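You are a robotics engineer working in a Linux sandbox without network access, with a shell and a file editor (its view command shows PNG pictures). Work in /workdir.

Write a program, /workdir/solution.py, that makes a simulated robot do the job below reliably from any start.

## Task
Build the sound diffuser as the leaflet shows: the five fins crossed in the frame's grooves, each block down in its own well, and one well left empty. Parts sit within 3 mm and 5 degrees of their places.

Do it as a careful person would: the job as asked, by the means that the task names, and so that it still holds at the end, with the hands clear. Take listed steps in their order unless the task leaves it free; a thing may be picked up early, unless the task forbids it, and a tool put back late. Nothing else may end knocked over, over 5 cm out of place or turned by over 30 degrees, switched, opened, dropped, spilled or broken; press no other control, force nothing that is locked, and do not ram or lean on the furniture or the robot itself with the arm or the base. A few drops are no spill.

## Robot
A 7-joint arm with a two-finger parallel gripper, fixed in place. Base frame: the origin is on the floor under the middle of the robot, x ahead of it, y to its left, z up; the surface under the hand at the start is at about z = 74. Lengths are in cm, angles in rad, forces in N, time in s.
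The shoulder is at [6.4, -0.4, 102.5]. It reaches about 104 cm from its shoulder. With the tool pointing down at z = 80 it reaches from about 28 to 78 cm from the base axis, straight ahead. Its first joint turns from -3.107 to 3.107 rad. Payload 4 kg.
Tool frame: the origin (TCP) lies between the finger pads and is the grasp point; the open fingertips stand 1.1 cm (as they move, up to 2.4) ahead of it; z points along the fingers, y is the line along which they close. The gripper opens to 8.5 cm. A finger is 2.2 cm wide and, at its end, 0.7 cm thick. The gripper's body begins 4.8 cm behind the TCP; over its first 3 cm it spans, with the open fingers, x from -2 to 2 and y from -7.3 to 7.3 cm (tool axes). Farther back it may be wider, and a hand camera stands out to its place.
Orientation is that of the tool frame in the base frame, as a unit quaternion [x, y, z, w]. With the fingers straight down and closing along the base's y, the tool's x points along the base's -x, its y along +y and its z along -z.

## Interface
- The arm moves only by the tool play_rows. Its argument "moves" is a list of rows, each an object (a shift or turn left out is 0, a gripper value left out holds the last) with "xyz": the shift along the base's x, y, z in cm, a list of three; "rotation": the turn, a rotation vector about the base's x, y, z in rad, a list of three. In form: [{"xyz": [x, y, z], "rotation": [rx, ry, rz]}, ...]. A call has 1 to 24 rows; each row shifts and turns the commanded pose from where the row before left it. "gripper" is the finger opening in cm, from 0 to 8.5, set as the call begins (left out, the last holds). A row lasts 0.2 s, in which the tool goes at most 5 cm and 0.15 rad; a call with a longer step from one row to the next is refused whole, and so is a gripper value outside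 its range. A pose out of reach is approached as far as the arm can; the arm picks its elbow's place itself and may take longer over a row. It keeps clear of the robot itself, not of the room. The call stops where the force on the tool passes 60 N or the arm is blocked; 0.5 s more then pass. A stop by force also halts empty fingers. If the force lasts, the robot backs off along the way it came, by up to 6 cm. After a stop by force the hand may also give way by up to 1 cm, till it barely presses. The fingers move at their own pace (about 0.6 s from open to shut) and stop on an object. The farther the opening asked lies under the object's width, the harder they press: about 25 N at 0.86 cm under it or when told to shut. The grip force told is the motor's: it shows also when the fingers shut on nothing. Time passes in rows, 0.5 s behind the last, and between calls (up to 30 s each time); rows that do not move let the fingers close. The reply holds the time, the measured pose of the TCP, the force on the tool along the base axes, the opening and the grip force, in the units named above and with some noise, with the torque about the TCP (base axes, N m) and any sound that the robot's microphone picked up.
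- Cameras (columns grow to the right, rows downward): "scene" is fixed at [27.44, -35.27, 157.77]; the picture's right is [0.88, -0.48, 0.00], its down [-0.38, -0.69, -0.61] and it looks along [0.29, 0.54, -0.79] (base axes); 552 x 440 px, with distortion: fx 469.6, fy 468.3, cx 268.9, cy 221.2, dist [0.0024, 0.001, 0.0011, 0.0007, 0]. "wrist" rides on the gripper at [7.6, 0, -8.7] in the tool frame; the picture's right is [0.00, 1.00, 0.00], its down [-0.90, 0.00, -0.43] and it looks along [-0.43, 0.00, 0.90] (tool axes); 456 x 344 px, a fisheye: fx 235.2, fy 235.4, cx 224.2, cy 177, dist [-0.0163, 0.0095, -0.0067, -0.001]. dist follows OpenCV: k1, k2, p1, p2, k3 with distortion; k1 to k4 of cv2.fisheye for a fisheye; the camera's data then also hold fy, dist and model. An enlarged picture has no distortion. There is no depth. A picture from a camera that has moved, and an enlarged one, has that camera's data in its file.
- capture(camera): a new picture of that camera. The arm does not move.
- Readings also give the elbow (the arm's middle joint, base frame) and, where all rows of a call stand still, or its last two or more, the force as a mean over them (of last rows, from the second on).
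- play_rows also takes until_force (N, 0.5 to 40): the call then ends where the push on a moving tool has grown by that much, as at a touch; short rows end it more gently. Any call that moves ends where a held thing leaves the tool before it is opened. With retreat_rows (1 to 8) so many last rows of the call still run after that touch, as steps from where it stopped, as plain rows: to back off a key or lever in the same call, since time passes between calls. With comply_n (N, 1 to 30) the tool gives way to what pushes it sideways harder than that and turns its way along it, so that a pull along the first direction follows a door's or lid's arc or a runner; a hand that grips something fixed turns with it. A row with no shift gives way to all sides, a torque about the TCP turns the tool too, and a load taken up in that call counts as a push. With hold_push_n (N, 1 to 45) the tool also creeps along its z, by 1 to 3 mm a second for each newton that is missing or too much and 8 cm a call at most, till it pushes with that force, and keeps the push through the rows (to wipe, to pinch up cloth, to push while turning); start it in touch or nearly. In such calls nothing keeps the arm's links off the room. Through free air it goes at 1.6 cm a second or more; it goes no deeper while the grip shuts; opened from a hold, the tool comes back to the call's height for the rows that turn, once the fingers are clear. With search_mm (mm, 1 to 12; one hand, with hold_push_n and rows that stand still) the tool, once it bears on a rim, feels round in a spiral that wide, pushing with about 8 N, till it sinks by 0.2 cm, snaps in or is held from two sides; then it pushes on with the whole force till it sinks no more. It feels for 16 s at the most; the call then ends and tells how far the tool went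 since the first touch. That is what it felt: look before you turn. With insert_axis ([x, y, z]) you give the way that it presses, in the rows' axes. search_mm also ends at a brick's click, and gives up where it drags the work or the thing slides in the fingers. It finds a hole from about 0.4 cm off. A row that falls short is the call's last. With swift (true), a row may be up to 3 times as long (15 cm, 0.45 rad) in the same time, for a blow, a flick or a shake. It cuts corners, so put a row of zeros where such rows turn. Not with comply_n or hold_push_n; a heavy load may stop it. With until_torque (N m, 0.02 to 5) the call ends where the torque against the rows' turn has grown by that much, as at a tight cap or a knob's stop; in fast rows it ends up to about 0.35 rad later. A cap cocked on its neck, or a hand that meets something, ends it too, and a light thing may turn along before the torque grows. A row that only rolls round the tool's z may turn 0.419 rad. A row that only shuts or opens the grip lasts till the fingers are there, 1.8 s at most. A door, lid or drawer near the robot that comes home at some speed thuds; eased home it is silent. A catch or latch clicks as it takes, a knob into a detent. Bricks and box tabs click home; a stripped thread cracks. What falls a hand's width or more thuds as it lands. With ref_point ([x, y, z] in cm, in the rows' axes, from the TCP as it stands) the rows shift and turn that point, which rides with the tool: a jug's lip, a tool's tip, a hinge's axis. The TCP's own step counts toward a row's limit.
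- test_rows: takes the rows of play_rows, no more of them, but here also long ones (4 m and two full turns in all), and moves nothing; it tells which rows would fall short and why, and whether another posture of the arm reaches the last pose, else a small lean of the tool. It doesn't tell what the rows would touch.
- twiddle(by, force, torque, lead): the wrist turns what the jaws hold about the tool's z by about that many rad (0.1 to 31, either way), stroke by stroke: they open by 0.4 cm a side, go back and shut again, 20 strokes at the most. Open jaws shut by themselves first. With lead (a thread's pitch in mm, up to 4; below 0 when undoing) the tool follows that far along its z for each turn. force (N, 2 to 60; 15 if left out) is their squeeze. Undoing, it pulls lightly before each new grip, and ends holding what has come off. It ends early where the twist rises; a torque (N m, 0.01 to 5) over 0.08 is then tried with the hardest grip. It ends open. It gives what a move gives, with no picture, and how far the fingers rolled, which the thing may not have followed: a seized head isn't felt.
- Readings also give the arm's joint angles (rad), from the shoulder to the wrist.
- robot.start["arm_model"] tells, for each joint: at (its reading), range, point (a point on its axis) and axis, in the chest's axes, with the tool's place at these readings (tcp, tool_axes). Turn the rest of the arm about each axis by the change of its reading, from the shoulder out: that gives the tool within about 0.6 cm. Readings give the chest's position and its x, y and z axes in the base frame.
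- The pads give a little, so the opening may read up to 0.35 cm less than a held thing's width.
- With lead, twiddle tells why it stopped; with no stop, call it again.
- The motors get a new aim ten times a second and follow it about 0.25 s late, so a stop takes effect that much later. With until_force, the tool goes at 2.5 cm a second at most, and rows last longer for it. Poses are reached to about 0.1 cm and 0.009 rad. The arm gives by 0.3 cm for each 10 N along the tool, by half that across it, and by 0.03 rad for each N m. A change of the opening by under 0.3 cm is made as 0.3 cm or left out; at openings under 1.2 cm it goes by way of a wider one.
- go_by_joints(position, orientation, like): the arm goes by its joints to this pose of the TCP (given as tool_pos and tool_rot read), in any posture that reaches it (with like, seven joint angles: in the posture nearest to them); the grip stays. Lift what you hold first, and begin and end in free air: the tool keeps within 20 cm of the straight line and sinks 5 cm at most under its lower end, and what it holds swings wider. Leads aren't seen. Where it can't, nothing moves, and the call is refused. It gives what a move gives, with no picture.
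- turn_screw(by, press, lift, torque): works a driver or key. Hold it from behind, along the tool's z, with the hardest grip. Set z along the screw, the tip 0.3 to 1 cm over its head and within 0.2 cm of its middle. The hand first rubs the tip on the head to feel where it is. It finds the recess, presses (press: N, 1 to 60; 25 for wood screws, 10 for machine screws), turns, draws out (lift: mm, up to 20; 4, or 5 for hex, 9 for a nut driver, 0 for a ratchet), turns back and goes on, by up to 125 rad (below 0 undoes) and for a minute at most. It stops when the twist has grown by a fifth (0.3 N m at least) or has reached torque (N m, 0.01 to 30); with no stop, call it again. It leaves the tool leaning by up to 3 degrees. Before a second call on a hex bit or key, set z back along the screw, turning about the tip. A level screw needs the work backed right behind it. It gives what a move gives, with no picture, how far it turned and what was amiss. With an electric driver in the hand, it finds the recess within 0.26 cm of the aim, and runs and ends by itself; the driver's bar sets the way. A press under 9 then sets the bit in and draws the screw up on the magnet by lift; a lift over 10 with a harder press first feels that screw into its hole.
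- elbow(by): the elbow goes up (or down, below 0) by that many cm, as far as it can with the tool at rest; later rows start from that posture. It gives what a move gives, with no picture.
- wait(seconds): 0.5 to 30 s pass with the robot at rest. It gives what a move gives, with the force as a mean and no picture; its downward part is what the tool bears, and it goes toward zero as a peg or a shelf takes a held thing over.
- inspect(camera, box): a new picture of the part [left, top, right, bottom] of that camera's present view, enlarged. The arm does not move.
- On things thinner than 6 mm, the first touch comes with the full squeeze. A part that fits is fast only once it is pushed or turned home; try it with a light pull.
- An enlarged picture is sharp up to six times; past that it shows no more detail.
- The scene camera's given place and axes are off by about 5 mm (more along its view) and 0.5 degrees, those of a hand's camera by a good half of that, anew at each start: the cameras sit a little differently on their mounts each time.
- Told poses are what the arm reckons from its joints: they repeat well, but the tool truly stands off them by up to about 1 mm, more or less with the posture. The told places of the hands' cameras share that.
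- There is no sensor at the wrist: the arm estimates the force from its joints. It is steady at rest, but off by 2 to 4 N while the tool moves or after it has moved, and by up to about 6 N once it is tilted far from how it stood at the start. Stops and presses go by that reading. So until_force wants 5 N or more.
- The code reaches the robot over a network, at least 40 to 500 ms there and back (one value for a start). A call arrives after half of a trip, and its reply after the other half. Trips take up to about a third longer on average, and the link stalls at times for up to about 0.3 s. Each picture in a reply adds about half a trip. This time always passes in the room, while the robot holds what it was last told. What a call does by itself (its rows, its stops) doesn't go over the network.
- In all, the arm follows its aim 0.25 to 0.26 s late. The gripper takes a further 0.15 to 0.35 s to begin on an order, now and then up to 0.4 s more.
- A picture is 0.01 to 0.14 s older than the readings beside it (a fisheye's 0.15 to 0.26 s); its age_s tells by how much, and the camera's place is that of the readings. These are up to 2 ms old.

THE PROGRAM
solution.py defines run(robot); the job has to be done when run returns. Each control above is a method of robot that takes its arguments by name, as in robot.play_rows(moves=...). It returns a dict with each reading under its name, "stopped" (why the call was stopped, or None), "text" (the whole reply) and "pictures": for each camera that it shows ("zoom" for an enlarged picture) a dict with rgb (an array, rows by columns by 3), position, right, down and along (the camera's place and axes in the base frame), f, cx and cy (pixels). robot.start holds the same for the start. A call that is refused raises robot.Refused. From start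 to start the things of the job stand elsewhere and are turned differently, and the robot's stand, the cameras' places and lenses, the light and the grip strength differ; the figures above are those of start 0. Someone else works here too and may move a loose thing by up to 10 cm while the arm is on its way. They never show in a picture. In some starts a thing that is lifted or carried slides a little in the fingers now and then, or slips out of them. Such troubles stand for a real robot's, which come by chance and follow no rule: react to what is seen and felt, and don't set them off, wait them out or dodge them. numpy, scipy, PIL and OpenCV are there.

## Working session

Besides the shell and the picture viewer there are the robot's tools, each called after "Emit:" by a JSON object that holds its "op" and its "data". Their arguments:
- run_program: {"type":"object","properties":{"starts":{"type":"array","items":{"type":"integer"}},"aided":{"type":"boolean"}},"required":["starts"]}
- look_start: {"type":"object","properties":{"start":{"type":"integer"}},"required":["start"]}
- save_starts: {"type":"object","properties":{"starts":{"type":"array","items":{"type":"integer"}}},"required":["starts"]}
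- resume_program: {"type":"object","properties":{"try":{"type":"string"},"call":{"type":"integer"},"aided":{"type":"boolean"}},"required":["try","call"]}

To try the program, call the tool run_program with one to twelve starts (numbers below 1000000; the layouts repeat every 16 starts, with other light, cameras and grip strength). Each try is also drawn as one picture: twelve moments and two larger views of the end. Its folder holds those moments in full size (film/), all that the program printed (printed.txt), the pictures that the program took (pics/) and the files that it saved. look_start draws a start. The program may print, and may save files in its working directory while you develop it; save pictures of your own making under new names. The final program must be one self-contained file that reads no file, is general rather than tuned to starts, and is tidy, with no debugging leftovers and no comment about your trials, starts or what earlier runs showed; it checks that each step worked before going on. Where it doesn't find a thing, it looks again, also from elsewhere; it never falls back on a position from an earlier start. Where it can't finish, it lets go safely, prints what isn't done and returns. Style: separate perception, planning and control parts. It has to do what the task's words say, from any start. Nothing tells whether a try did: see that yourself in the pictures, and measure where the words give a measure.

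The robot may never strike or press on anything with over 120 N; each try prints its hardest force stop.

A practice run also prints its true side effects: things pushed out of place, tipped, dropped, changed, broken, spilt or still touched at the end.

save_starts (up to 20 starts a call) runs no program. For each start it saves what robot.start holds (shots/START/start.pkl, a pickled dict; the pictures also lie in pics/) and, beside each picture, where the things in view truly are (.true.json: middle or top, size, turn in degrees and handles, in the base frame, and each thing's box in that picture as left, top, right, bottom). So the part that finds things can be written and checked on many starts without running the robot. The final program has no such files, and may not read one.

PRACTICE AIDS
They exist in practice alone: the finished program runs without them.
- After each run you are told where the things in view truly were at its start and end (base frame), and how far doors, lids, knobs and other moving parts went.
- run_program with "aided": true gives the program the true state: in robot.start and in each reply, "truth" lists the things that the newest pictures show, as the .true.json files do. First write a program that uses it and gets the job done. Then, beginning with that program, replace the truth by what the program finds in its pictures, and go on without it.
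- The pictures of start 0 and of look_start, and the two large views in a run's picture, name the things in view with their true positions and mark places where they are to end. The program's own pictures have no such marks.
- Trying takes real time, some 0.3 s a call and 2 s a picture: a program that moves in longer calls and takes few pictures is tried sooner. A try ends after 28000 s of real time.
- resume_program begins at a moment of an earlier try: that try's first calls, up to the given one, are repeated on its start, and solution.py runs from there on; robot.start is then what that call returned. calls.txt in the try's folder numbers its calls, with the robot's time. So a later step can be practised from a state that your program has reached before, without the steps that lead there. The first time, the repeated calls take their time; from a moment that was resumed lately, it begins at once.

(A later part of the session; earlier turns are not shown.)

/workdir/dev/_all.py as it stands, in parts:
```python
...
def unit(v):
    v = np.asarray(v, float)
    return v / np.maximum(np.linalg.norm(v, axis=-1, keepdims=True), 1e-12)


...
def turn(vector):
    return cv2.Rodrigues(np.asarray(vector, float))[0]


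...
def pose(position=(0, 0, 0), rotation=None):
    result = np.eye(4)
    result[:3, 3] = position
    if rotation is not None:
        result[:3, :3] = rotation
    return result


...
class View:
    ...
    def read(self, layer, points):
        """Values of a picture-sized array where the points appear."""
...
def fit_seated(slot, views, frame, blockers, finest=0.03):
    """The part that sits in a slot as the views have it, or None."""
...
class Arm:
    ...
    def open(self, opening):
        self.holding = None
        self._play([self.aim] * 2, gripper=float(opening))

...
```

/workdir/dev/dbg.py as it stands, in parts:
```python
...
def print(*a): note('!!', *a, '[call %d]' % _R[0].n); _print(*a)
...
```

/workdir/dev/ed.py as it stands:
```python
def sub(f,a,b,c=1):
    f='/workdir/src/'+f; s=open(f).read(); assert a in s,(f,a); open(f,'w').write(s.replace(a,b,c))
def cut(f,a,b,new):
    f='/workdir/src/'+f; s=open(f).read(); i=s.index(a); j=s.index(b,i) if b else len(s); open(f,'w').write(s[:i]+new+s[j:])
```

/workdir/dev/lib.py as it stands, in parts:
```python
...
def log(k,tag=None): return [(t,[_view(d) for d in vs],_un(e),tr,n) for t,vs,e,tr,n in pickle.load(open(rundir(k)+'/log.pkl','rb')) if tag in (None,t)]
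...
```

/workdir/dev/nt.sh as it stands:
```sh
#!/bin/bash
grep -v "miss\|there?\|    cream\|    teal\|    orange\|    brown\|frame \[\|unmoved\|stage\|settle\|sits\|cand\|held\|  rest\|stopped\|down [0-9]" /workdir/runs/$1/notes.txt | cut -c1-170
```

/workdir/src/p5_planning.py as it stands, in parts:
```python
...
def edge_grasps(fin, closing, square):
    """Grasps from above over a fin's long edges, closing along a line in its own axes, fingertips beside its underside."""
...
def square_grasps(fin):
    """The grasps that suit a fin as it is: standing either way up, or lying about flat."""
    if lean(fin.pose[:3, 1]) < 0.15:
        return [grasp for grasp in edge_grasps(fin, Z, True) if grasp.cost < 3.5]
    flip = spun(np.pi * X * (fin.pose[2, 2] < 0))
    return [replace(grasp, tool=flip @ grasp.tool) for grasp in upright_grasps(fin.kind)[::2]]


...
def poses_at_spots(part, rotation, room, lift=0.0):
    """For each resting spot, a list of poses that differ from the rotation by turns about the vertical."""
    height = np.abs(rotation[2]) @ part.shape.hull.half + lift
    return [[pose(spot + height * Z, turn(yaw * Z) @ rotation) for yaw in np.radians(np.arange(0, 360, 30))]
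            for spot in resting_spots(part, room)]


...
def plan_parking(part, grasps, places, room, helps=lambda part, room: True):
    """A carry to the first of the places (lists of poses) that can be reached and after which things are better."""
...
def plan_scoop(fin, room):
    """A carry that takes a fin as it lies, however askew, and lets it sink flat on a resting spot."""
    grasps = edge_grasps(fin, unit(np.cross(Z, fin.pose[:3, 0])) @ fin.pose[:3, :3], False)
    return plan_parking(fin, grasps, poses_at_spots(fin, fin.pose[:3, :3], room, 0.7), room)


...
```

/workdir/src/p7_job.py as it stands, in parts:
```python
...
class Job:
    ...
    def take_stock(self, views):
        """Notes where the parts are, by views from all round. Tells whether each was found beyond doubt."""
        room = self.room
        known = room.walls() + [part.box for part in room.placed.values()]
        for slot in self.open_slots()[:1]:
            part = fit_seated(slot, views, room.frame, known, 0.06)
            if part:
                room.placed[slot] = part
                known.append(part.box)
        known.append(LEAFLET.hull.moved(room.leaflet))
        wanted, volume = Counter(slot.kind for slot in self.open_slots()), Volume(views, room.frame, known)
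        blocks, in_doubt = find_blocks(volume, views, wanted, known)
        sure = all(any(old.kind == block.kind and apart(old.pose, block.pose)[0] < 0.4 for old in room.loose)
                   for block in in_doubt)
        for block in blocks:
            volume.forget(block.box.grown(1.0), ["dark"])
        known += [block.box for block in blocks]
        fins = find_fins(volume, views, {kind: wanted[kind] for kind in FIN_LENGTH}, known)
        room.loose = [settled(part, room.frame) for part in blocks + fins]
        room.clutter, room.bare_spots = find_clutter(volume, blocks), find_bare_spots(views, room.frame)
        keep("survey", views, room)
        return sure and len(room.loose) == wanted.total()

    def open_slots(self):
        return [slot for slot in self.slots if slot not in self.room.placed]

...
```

```bash
cd /workdir; dev/nt.sh 019_start7 | grep -v "^    .* 0 0\.[0-9]*$"; python3 - <<'E'
exec(open('/workdir/dev/lib.py').read())
for tag,views,room,tr,n in log('019_start7','survey'):
    print([(t['name'][0],t['centre'],t['yaw'],t['tilt']) for t in tr if 'fin' in t['name'] and (t['tilt'] or abs(t['centre'][1]+30)>1) and t['centre'][2]!=77.0])
E
for s in 2 9 16 8 27; do echo == $s; dev/nt.sh 019_start$s | grep "PARK\|!!\|examined\|set down\|DROP"; done
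```

```text
scene [-0.57  1.44  0.13] 0.81 345
leaflet [25.53 -0.14  9.14] 0.71 [True, True]
survey 11 16 clutter 49 spots 92
long fin (0,) long [ 59.76 -30.05  76.2 ] pitch 0 at [0.   0.   1.64] cost 0.4  
    DROP at [-2.44 -3.25  5.96]
!! long fin (0,): DROPPED [call 56]
survey 11 16 clutter 49 spots 92
    long [62.5  -8.73 77.54] 94 0.58
    examined [62.5  -8.73 77.54] 0.58 [62.51 -8.82 77.49] 0.77 [0.1  0.05] 3
long fin (0,) long [62.51 -8.82 77.49] pitch 0 at [ 1.51 -1.56 -0.04] cost 0.8 PARK [ 36.69 -32.98  76.41]
    set down [-0.01  0.13 -1.04]
survey 11 16 clutter 49 spots 76
    long [ 36.64 -32.83  74.2 ] 90 0.69
    examined [ 36.64 -32.83  74.2 ] 0.69 [ 36.71 -32.79  74.16] 0.86 [0.09 0.  ] 3
long fin (0,) long [ 54.71 -30.05  76.2 ] pitch 0 at [0.   0.   1.64] cost 0.4  
long fin (1,) long [ 36.71 -32.79  74.2 ] pitch 0 at [ 4.53 -2.1   0.  ] cost 3.1 PARK [68.97 10.04 83.7 ]
!! long fin (1,): the fingers did not close on the part [call 171]
survey 11 15 clutter 50 spots 87
    long [ 31.31 -40.99  74.2 ] 90 0.67
    examined [ 31.31 -40.99  74.2 ] 0.67 [ 31.37 -40.9   74.19] 0.85 [0.11 0.  ] 3
long fin (1,) long [ 31.37 -40.9   74.2 ] pitch 0 at [-4.53  2.1   0.  ] cost 2.6 PARK [68.98 10.02 83.7 ]
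    set down [0.02 0.04 0.27]
  crooked [ 2.97 -0.91  2.4   1.13  0.59  1.31 -0.88]
long fin (1,) long [69.   10.06 83.96] pitch 0 at [4.05 0.   2.64] cost 3.8  
short fin (0,) short [ 64.79 -30.05  76.2 ] pitch 0 at [0.   0.   1.64] cost 0.4  
    DROP at [ -0.47 -19.87   6.  ]
!! short fin (0,): DROPPED [call 269]
survey 11 14 clutter 49 spots 92
    short [ 63.51 -26.51  75.6 ] 113 0.61
    examined [ 63.51 -26.51  75.6 ] 0.61 [ 63.37 -26.48  75.7 ] 0.75 [0.18 0.09] 3
short fin (0,) short [ 69.81 -30.05  76.2 ] pitch 0 at [0.   0.   1.64] cost 0.7  
short fin (1,) short [ 74.86 -30.05  76.2 ] pitch -20 at [0.38 0.   1.89] cost 2.2  
short fin (2,) short [ 63.37 -26.48  75.7 ] pitch 0 at [ 1.14  1.34 -0.71] cost 2.4 PARK [ 39.64 -29.91  75.5 ]
    set down [-0.03  0.04 -0.61]
survey 11 12 clutter 50 spots 92
    short [ 39.52 -29.96  75.3 ] 180 0.65
    examined [ 39.52 -29.96  75.3 ] 0.65 [ 39.68 -29.9   75.25] 0.82 [0.18 0.  ] 3
short fin (2,) short [ 39.68 -29.9   75.3 ] pitch 0 at [ 2.27 -0.   -1.04] cost 2.9 PARK [ 33.8  -39.01  76.  ]
    set down [ 0.01 -0.   -0.57]
survey 11 12 clutter 49 spots 92
    short [ 33.62 -39.1   75.3 ] 180 0.74
    examined [ 33.62 -39.1   75.3 ] 0.74 [ 33.79 -38.99  75.27] 0.84 [0.2 0. ] 3
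short fin (2,) short [ 33.79 -38.99  75.3 ] pitch 0 at [-3.41 -0.   -1.04] cost 2.8 PARK [ 39.79 -30.    76.  ]
    set down [ 0.11  0.05 -0.58]
survey 11 12 clutter 48 spots 92
    short [ 39.77 -29.99  75.3 ] 180 0.65
    examined [ 39.77 -29.99  75.3 ] 0.65 [ 39.93 -29.95  75.31] 0.82 [0.16 0.01] 3
short fin (2,) short [ 39.93 -29.95  75.3 ] pitch 0 at [ 2.27  0.   -1.04] cost 2.9 PARK [ 33.8  -39.01  76.  ]
    set down [ 0.15 -0.08 -0.62]
calls 514 time 2744 cpu 713
[]
[('l', [62.5, -8.8, 77.4], 69.0, 91)]
[('l', [36.7, -32.8, 74.2], -111.0, 90)]
[('l', [31.4, -40.9, 74.2], -110.0, 90)]
[('s', [63.4, -26.5, 75.7], -79.0, 119)]
[('s', [39.6, -29.9, 75.3], -48.0, 180)]
[('s', [33.8, -39.0, 75.3], -48.0, 180)]
[('s', [39.9, -30.0, 75.4], -48.0, 180)]
== 2
    DROP at [ -2.65 -15.15   6.01]
!! long fin (1,): DROPPED [call 93]
    examined [ 64.76 -37.72  76.16] 0.51 [ 64.61 -37.7   76.21] 0.66 [0.16 0.01] 3
    examined [ 65.53 -30.85  75.06] 0.61 [ 65.46 -30.85  75.1 ] 0.84 [0.09 0.  ] 3
long fin (1,) long [ 64.61 -37.7   76.16] pitch 0 at [ 0.    0.   -1.04] cost 2.7 PARK [ 36.67 -34.17  75.96]
    set down [-0.03  0.06 -0.57]
    examined [ 63.35 -30.45  75.06] 0.67 [ 63.27 -30.45  75.06] 0.86 [0.08 0.01] 3
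long fin (1,) long [ 63.27 -30.45  75.06] pitch 0 at [-4.53 -2.1  -0.  ] cost 2.5 PARK [68.76 -1.89 83.66]
    set down [0.06 0.01 0.25]
    DROP at [-22.32 -15.39   5.11]
!! short fin (0,): DROPPED [call 236]
    examined [ 42.29 -32.23  74.16] 0.68 [ 42.28 -32.09  74.23] 0.88 [0.16 0.01] 3
short fin (2,) short [ 42.28 -32.09  74.16] pitch 0 at [ 3.41 -2.1   0.  ] cost 2.9 PARK [76.45  7.66 85.66]
    set down [-0.02 -0.11  0.31]
== 9
    DROP at [ 0.29 -5.05  5.89]
!! long fin (1,): DROPPED [call 91]
    examined [ 60.12 -31.66  78.08] 0.47 [ 60.01 -31.65  78.05] 0.73 [0.12 0.02] 3
long fin (1,) long [ 60.01 -31.65  78.05] pitch 0 at [-3.02 -1.33 -0.26] cost 0.9 PARK [ 31.52 -37.99  76.94]
!! long fin (1,): the part slipped out of the fingers [call 130]
    examined [ 59.67 -31.46  78.18] 0.46 [ 59.59 -31.45  78.2 ] 0.73 [0.08 0.03] 3
long fin (1,) long [ 59.59 -31.45  78.2 ] pitch 0 at [ 4.53  1.54 -0.34] cost 1.2 PARK [ 31.52 -37.99  77.05]
    set down [-0.09 -0.02 -0.9 ]
    examined [ 31.72 -38.19  74.17] 0.68 [ 31.83 -38.22  74.22] 0.85 [0.12 0.03] 3
long fin (1,) long [ 31.83 -38.22  74.17] pitch 0 at [-4.53 -2.1  -0.  ] cost 3.0 PARK [ 65.26 -11.78  83.67]
    set down [0.05 0.01 0.31]
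    DROP at [  6.97 -16.7    5.82]
!! short fin (2,): DROPPED [call 354]
    examined [ 65.93 -43.67  75.45] 0.47 [ 65.95 -43.62  75.49] 0.72 [0.06 0.1 ] 3
short fin (2,) short [ 65.95 -43.62  75.49] pitch 0 at [-4.55  1.53  0.6 ] cost 3.2 PARK [ 31.52 -37.99  75.35]
    set down [ 0.11 -0.06  0.96]
== 16
    DROP at [-0.98 -5.94  5.84]
!! long fin (1,): DROPPED [call 88]
    examined [59.1   7.74 78.29] 0.53 [59.05  7.78 78.33] 0.76 [0.07 0.02] 3
long fin (1,) long [59.05  7.78 78.33] pitch 0 at [ 0.   -1.09  0.4 ] cost 1.0 PARK [28.74 40.98 77.21]
    set down [ 0.05 -0.04 -1.45]
!! long fin (1,): the part slipped out of the fingers [call 162]
    examined [39.75 31.51 74.37] 0.61 [39.78 31.52 74.68] 0.84 [0.31 0.08] 3
long fin (1,) long [39.78 31.52 74.68] pitch 0 at [ 4.53 -2.1   0.  ] cost 3.3 PARK [66.39 29.98 83.53]
    set down [ 0.01 -0.07  0.27]
    DROP at [ -0.96 -16.65   5.96]
!! short fin (1,): DROPPED [call 301]
    examined [60.07 -3.09 75.81] 0.64 [59.99 -3.02 75.92] 0.81 [0.16 0.03] 3
short fin (2,) short [59.99 -3.02 75.92] pitch 0 at [ 0.  -2.1  0. ] cost 2.1 PARK [66.4  29.99 83.53]
    set down [-0.02  0.08  0.29]
== 8
    DROP at [ -4.29 -12.42   6.  ]
!! long fin (1,): DROPPED [call 91]
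!! short fin (1,): the part slipped out of the fingers [call 200]
!! short fin (1,): the part slipped out of the fingers [call 235]
    DROP at [0.27 4.42 4.39]
!! short fin (2,): DROPPED [call 314]
    examined [66.1   2.11 78.36] 0.46 [66.07  2.21 78.56] 0.68 [0.24 0.01] 3
short fin (2,) short [66.07  2.21 78.36] pitch 0 at [-4.55 -2.1  -0.  ] cost 3.4 PARK [74.28 27.32 85.56]
    set down [0.05 0.06 0.34]
== 27
    DROP at [-1.86  0.08  4.36]
!! long fin (0,): DROPPED [call 56]
    examined [57.93  4.75 77.38] 0.53 [57.85  4.8  77.41] 0.74 [0.1 0. ] 3
long fin (0,) long [57.85  4.8  77.41] pitch 0 at [ 1.51 -1.58  0.03] cost 1.0 PARK [ 31.77 -28.98  76.28]
    set down [-0.06  0.19 -1.5 ]
    examined [ 31.72 -28.92  74.19] 0.65 [ 31.83 -28.85  74.22] 0.88 [0.14 0.  ] 3
long fin (1,) long [ 31.83 -28.85  74.19] pitch 0 at [-3.02 -2.1  -0.  ] cost 3.5 PARK [64.01 20.04 83.69]
    DROP at [-5.01  3.27  7.92]
!! long fin (1,): DROPPED [call 177]
    examined [57.94  7.96 78.49] 0.6 [57.84  8.01 78.54] 0.8 [0.12 0.01] 3
long fin (1,) long [57.84  8.01 78.49] pitch 0 at [-6.03 -1.6  -0.  ] cost 1.2 PARK [64.01 20.04 83.69]
    set down [-0.02 -0.11  0.21]
```

```bash
cd /workdir; python3 - <<'E'
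exec(open('/workdir/dev/ed.py').read())
f='p5_planning.py'
sub(f,'''    grasps = edge_grasps(fin, unit(np.cross(Z, fin.pose[:3, 0])) @ fin.pose[:3, :3], False)
    return plan_parking(fin, grasps, poses_at_spots(fin, fin.pose[:3, :3], room, 0.7), room)''',
'''    grasps, rotation = edge_grasps(fin, unit(np.cross(Z, fin.pose[:3, 0])) @ fin.pose[:3, :3], False), fin.pose[:3, :3]
    if fin.pose[2, 2] < -0.95:          # it stands on its head, and is let go leaning so that it lies down
        grasps, rotation = [replace(grasp, square=False) for grasp in square_grasps(fin)], turn(0.8 * np.pi * X)
    return plan_parking(fin, grasps, poses_at_spots(fin, rotation, room, 0.7), room)''')
f='p7_job.py'
sub(f,'''        for slot in self.open_slots()[:1]:
            part = fit_seated(slot, views, room.frame, known, 0.06)
            if part:
                room.placed[slot] = part
                known.append(part.box)
''','''        for slot in self.open_slots():          # a part may have slipped into its place
            part = fit_seated(slot, views, room.frame, known, 0.06)
            if not part:
                break
            room.placed[slot] = part
            known.append(part.box)
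''')
E
cat > dev/x_resume.py <<'E'

_run3 = _run
def _run(robot):
    start = dict(robot.start)
    start['pictures'] = {c: robot.capture(camera=c)['pictures'][c] for c in ('scene', 'wrist')}
    robot.start = start
    _run3(robot)
E
python3 dev/t33.py 019_start7:5; sed -n '395,440p' runs/019_start7/calls.txt | cut -c1-110; grep -n "survey\|!!" runs/019_start7/notes.txt
```

```text
395 1066.1 s play_rows
396 1072.0 s play_rows
397 1072.3 s capture
398 1077.9 s play_rows
399 1078.2 s capture
400 1082.6 s play_rows
401 1083.0 s capture
402 1086.9 s play_rows
403 1087.2 s capture
404 1091.6 s play_rows
405 1091.9 s capture
406 1096.4 s play_rows
407 1096.7 s capture
408 1101.8 s play_rows
409 1102.2 s capture
410 1106.4 s play_rows
411 1106.7 s capture
412 1110.8 s play_rows
413 1111.1 s capture
414 1115.0 s play_rows
415 1115.3 s capture
416 1116.1 s capture
417 1151.9 s play_rows
418 1153.9 s play_rows
419 1154.2 s inspect
420 1157.6 s play_rows
421 1158.0 s inspect
422 1163.2 s play_rows
423 1163.6 s inspect
424 1175.6 s play_rows
425 1180.3 s play_rows
426 1183.3 s play_rows
427 1185.7 s play_rows
428 1187.4 s play_rows
429 1190.2 s play_rows
430 1191.5 s play_rows
431 1194.0 s play_rows
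432 1195.1 s play_rows
433 1196.7 s play_rows
434 1199.1 s play_rows
435 1201.1 s play_rows
436 1207.0 s play_rows
437 1207.3 s capture
438 1212.8 s play_rows
439 1213.1 s capture
440 1217.5 s play_rows
15:survey 11 16 clutter 49 spots 92
34:!! long fin (0,): DROPPED [call 56]
62:survey 11 16 clutter 49 spots 92
94:survey 11 16 clutter 49 spots 76
147:!! long fin (1,): the fingers did not close on the part [call 171]
157:survey 11 15 clutter 50 spots 87
230:!! short fin (0,): DROPPED [call 269]
237:survey 11 14 clutter 49 spots 92
328:survey 11 12 clutter 50 spots 92
348:survey 11 12 clutter 49 spots 92
368:survey 11 12 clutter 48 spots 92/workdir/dev/t33.py:25: RuntimeWarning: invalid value encountered in arccos
  k,i=a.split(':'); tag,views,room,tr,n=log(k,'survey')[int(i)]; print(a,[(p.kind,p.pose[:3,3].round(1),round(np.degrees(np.arccos(p.pose[2,2])))) for p in room.loose if p.kind in FIN_LENGTH and p.pose[2,2]<.99])
Traceback (most recent call last):
  File "/workdir/dev/t33.py", line 25, in <module>
    k,i=a.split(':'); tag,views,room,tr,n=log(k,'survey')[int(i)]; print(a,[(p.kind,p.pose[:3,3].round(1),round(np.degrees(np.arccos(p.pose[2,2])))) for p in room.loose if p.kind in FIN_LENGTH and p.pose[2,2]<.99])
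                                                                                                          ~~~~~^^^^^^^^^^^^^^^^^^^^^^^^^^^^^^^^^^^^
ValueError: cannot convert float NaN to integer
```

```bash
cd /workdir; sed -i 's/np.arccos(p.pose\[2,2\])/np.arccos(np.clip(p.pose[2,2],-1,1))/' dev/t33.py; python3 dev/t33.py 019_start7:5; cat > dev/final.sh <<'E'
#!/bin/bash
# the clean program, without the development notes
cd /workdir; cat src/p*.py | grep -vE '^\s*(note|keep)\(' > ${1:-solution.py}; python3 -m py_compile ${1:-solution.py}
E
chmod +x dev/final.sh; dev/final.sh /tmp/clean.py; wc -l /tmp/clean.py; awk 'length>120{print FILENAME":"FNR": "length": "$0}' /tmp/clean.py | cut -c14-200; python3 -m pyflakes /tmp/clean.py; python3 - <<'E'
import ast,re,collections
s=open('/tmp/clean.py').read(); t=ast.parse(s)
names=collections.Counter(re.findall(r'\b\w+\b',s))
for n in ast.walk(t):
    if isinstance(n,(ast.FunctionDef,ast.ClassDef)) and names[n.name]<2: print('unused',n.name)
    if isinstance(n,ast.Name) and isinstance(n.ctx,ast.Store) and names[n.id]<2: print('unused',n.id)
    if isinstance(n,ast.alias) and names[n.asname or n.name]<2: print('unused',n.name)
    if isinstance(n,ast.FunctionDef):
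        st={x.id for x in ast.walk(n) if isinstance(x,ast.Name) and isinstance(x.ctx,ast.Store)}|{a.arg for a in n.args.args}|{h.name for h in ast.walk(n) if isinstance(h,ast.ExceptHandler) and h.name}
        ld={x.id for x in ast.walk(n) if isinstance(x,ast.Name) and isinstance(x.ctx,ast.Load)}
        if st-ld-{'_','self'}: print(n.name,st-ld-{'_','self'})
print([ (n.name,n.end_lineno-n.lineno) for n in ast.walk(t) if isinstance(n,ast.FunctionDef) and n.end_lineno-n.lineno>26])
E
```

```text
019_start7:5 [('short', array([ 39.5, -30. ,  75.3]), 180)]
    short[ 40. -30.  75.] to [ 34. -39.  76.] scoop w0.4 c1.0 7s
    short[ 34. -39.  74.] to [79. 21. 86.]  w2.6 c4.4 16s
    short[79. 21. 86.] IN  w0.4 c4.3 5s
2050 /tmp/clean.py
:83: 121:     return pose(a[:3, 3] + share * (b[:3, 3] - a[:3, 3]), turn(share * turn_vector(b[:3, :3] @ a[:3, :3].T)) @ a[:3, :3])
:411: 121:             self.start, self.along, self.across = carry(place, self.point), shape.along[seen] @ axes, across[seen] @ axes
:416: 124:         self.pixel = 0.01 / np.linalg.norm(view.project(self.start + 0.01 * self.across) - view.project(self.start), axis=1)
:471: 124:         searches = {n: EdgeSearch(view, shape, place(values, n), 2.5 * tolerance, blockers) for n, view in enumerate(views)}
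:477: 123:             return np.concatenate([search.residuals(place(trial, n)) for n, search in searches.items()] + [trial / spread])
:535: 123:     plane = lattice(np.arange(20, 100, cell), np.arange(-70, 70, cell), [TABLE_HEIGHT + BOARD_THICKNESS + middle])[:, :, 0]
:582: 123:         warm, vivid = ramp(rust, 0.05, 0.11) * ramp(red, 0.1, 0.2), (red + 0.5 * yellow) / (table_red + 0.5 * table_yellow)
:617: 128:         merit = sum((np.clip(view.read(layer, one) - view.read(layer, other), -0.8, 0.8) * view.read(view.clear, other)).mean(1)
:667: 130:         self.points = carry(frame, lattice(*[np.arange(a, b, self.CELL) for a, b in zip(self.LOW, self.HIGH)])).astype(np.float32)
:690: 122:         values = ndimage.map_coordinates(self.colour[name], self._index(points).reshape(-1, 3).T, order=0, mode="nearest")
:705: 123:         filled, spilt = (volume.sample(colour, places[:, None] + points @ rotation.T).mean(1) for points in (inner, outer))
:734: 123:         guesses += [shifted(fit.pose, by - foot * Z) @ spun(spin * Z) for by in (0 * X, X, Y, -X, -Y) for spin in (0, 0.8)]
:798: 128:     return np.concatenate([[0.0], *(view.read(view.likeness["dim"], core)[view.sees(core, blockers)] for view in views)]).mean()
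:809: 126:         fits = [(kind, fit_pose(SHAPES[kind], views, guess, spread, reach, blockers, finest=0.08)) for kind, guess in guesses]
:813: 123:         return [(kind, fin.pose @ nudge([by, 0, 0, flip, 0, 0])) for kind in kinds for by in shifts for flip in (0, np.pi)]
:849: 121:     """Poses in and on the frame, whose floor is as dark as a fin, with two stray edges that run a fin's height apart."""
:854: 123:     slopes = np.array([np.stack(np.gradient(view.read(np.log(cv2.GaussianBlur(view.rgb.mean(2), (0, 0), 0.7) + 15), space),
:868: 122:                 np.hypot(*(inverse(other) @ bar)[1:3, 3]) > 1 or abs(bar[:3, 0] @ other[:3, 0]) < 0.99 for other in bars):
:902: 123:     return [at_rest(fin, views, volume.frame, known + [other.box for other in found if other is not fin]) for fin in found]
:987: 122:     far = best_fit(FRAME, [scene], [frame, near.pose], [0.1, 0.1, 0.03, 0.001, 0.001, 0.004], 0.25, blockers, finest=0.03)
:1046: 125:         slide = pose(frame[:3, 3] * [1, 1, 0] + self.frame[:3, 3] * Z, turn(heading(frame[:3, 0]) * Z)) @ inverse(self.frame)
:1152: 121:     for back, steeper, roll in itertools.product(range(-4, 25, 4), (0, 0.35, 0.7), np.radians(np.arange(-180, 180, 20))):
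:1179: 121:         return pose([middles(ROWS)[self.index[0]], middles(COLUMNS)[self.index[1]], BLOCK_LENGTH[self.kind] / 2 - DEPTH])
:1220: 124:         return [Grasp.by_tip([0.8 * np.sin(pitch), 0, BLOCK_LENGTH[kind] / 2 - depth], turn(-pitch * Y) @ DOWN, BLOCK_WIDTH,
:1230: 123:     """Grasps from above over a fin's long edges, closing along a line in its own axes, fingertips beside its underside."""
:1284: 124:         costs[fit] += np.where(hard < grasp.margin, np.inf, 2 * np.maximum(0.6 - hard, 0)) + 0.7 * np.maximum(0.5 - soft, 0)
:1296: 122:     lifted, over = (drawn_in(shifted(place @ grasp.tool, by * Z)) for place, by in ((move.origin, 2), (move.goal, hover)))
:1383: 121:     """Poses of a fin laid flat on a tall block, upper edge toward the robot, where the hand can take it by its faces."""
:1388: 127:             if lean(block.pose[:3, 2]) < 0.02 and gaps([fin.shape.hull.grown(X + Z).moved(perch)], room.parts(block))[0] > 0.3:
:1467: 126:     parts = [part for part in in_the_way if part.kind == slot.kind] or [part for part in room.loose if part.kind == slot.kind]
:1510: 130:     return ((offset("long", row - 1) + offset("long", row)) * X + (offset("short", column - 1) + offset("short", column)) * Y) / 2
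:1621: 140:             self._by_joints(straight @ pose(-HAND_LENGTH * Z) @ spun(-0.25 * Y) @ pose(HAND_LENGTH * Z), [-azimuth, 0.1, 0, 1.8, 0, 0.3, 0])
:1661: 123: SURVEY_VIEWS = [((3, -8, 28), (0, -20, 0), 0.9), ((2, -34, 26), (-4, -22, 0), -0.3), ((-20, -26, 27), (-14, -22, 0), -1.3),
:1662: 121:                 ((-16, -8, 32), (-16, -2, 0), -1.5), ((6, 8, 30), (8, 22, 0), -1.5), ((-22, 14, 28), (-20, 24, 0), -1.5),
:1748: 127:             self.view_from(carry(room.frame, [4, side, 30]), carry(room.frame, [10, side + 4, 0]), heading(-room.frame[:3, 1]))
:1779: 123:         eyes = [middle + turn(angle * Z) @ (10 * unit(fin.pose[:3, 0] * [1, 1, 0])) + 23 * Z for angle in (1.2, 3.1, -1.2)]
:1863: 121:         """Measures the held part anew. Given about where the frame is, gives it as the wrist camera has it from here."""
:1893: 121:         if measure and self.load.kind in FIN_LENGTH and lean(goal[:3, 1]) < 0.1:    # held by its edges, it bears no pushSorry: IndentationError: unexpected indent (clean.py, line 2004)
python3.13: No module named pyflakes
Traceback (most recent call last):
  File "<stdin>", line 2, in <module>
IndentationError: unexpected indent
```

```bash
cd /workdir; ls; ls dev src runs; cat dev/final.sh dev/build.sh dev/dbg.py; wc -l src/*
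```

```text
__pycache__
dev
pics
runs
shots
solution.py
src
src_bak_0630
start0
dev:
_all.py
build.sh
calib.pkl
dbg.py
ed.py
final.sh
jt.py
lib.py
meas.py
nt.sh
sm.py
t1.py
t10.py
t11.py
t12.py
t13.py
t13b.py
t14.py
t2.py
t20.py
t21.py
t22.py
t23.py
t24.py
t25.py
t26.py
t27.py
t28.py
t3.py
t30.py
t31.py
t32.py
t33.py
t34.py
t35.py
t36.py
t37.py
t38.py
t39.py
t4.py
t5.py
t6.py
t7.py
t8.py
t9.py
x1.py
x2.py
x3.py
x_bias.py
x_drop.py
x_drop2.py
x_par.py
x_resume.py

runs:
002_start1
003_start0
004_start0
005_start10
006_start1
006_start11
006_start13
006_start22
006_start3
006_start4
006_start8
006_start9
007_start0
008_start0
009_start1
010_start1
011_start1
012_start18
012_start19
012_start24
012_start26
013_start23
013_start25
013_start34
013_start42
014_start12
014_start25
014_start34
014_start5
015_start1
015_start15
015_start3
015_start7
016_start1
016_start15
016_start3
016_start7
017_start0
017_start11
017_start14
017_start6
018_start11
018_start14
018_start3
018_start6
019_start15
019_start16
019_start2
019_start27
019_start29
019_start7
019_start8
019_start9

src:
p0_head.py
p1_geometry.py
p2_models.py
p3_edges.py
p4a_find.py
p4b_parts.py
p5_planning.py
p6_control.py
p7_job.py
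#!/bin/bash
# the clean program, without the development notes
cd /workdir; cat src/p*.py | grep -vE '^\s*(note|keep)\(' > ${1:-solution.py}; python3 -m py_compile ${1:-solution.py}
#!/bin/bash
# build.sh [extra]: concatenates the parts (and a dev tail) into solution.py
cd /workdir; cat src/p*.py > solution.py; for x in "$@"; do cat dev/$x >> solution.py; done; python3 -m py_compile solution.py


import pickle, time, traceback, copy, os
np.set_printoptions(precision=2, suppress=True, linewidth=220)
_LOG, _NOTES, _CALLS = [], [], []
def note(*a): _NOTES.append(' '.join(str(x) for x in a))
def _pack(v): return dict({k: x for k, x in v.__dict__.items() if k not in ('likeness', 'clear', 'rgb', 'hand')}, rgb=v.rgb.astype(np.uint8), hand=[(b.pose, b.half) for b in v.hand])
def _plain(x):
    if isinstance(x, (Part, Box, Slot, Room)): return ('@', type(x).__name__, _plain(dict(x.__dict__)))
    if isinstance(x, dict): return {(_plain(k) if not isinstance(k, Slot) else (k.kind, k.index)): _plain(v) for k, v in x.items()}
    if isinstance(x, (list, tuple)): return [_plain(v) for v in x]
    return copy.deepcopy(x)
_R = []
def keep(tag, views, extra):
    _LOG.append((tag, [_pack(v) for v in views], _plain(extra), _R[0].truth, len(_NOTES)))
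    if tag == 'survey':
        note('survey', len(views), len(extra.loose), 'clutter', len(extra.clutter), 'spots', len(extra.bare_spots))
        for p in extra.loose: note('   ', p.kind, p.pose[:3, 3], round(np.degrees(np.arccos(np.clip(p.pose[2, 2], -1, 1)))), round(p.score, 2))
class _Spy:
    def __init__(s, r): s.r, s.n, s.truth, s.start, s.Refused = r, 0, None, r.start, r.Refused
    def __getattr__(s, name):
        def call(**k):
            out = getattr(s.r, name)(**k); s.n += 1
            if out.get('truth'): s.truth = out['truth']
            t = out.get('text', '')
            if 'joint angles' in out: _CALLS.append((s.n, name, len(k.get('moves', [])), out['tool_pos'], out['tool_rot'], out['joint angles'], out['elbow'], out['contact_force'], out['opening'], out['stopped'], len(_NOTES), out['torque']))
            for w in ('thud', 'click', 'heard', 'sound'):
                if w in t.lower(): note('      SOUND', [l for l in t.split('\n') if w in l.lower()][0][:150]); break
            if 'search_mm' in k: note('      ', t[:300].replace('\n', ' '))
            return out
        return call
_run = run
_print = print
def print(*a): note('!!', *a, '[call %d]' % _R[0].n); _print(*a)
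def run(robot):
    _R.append(_Spy(robot)); t = time.time()
    try: _run(_R[0])
    except Exception: note(traceback.format_exc()); _print(traceback.format_exc()[-500:])
    note('calls', _R[0].n, 'time', round(time.time() - t), 'cpu', round(time.process_time()))
    open('notes.txt', 'w').write('\n'.join(_NOTES) + '\n')
    pickle.dump(_CALLS, open('calls.pkl', 'wb'))
    pickle.dump(_LOG, open('log.pkl', 'wb'))
    22 src/p0_head.py
   143 src/p1_geometry.py
   150 src/p2_models.py
   202 src/p3_edges.py
   120 src/p4a_find.py
   389 src/p4b_parts.py
   497 src/p5_planning.py
   140 src/p6_control.py
   414 src/p7_job.py
  2077 total
```

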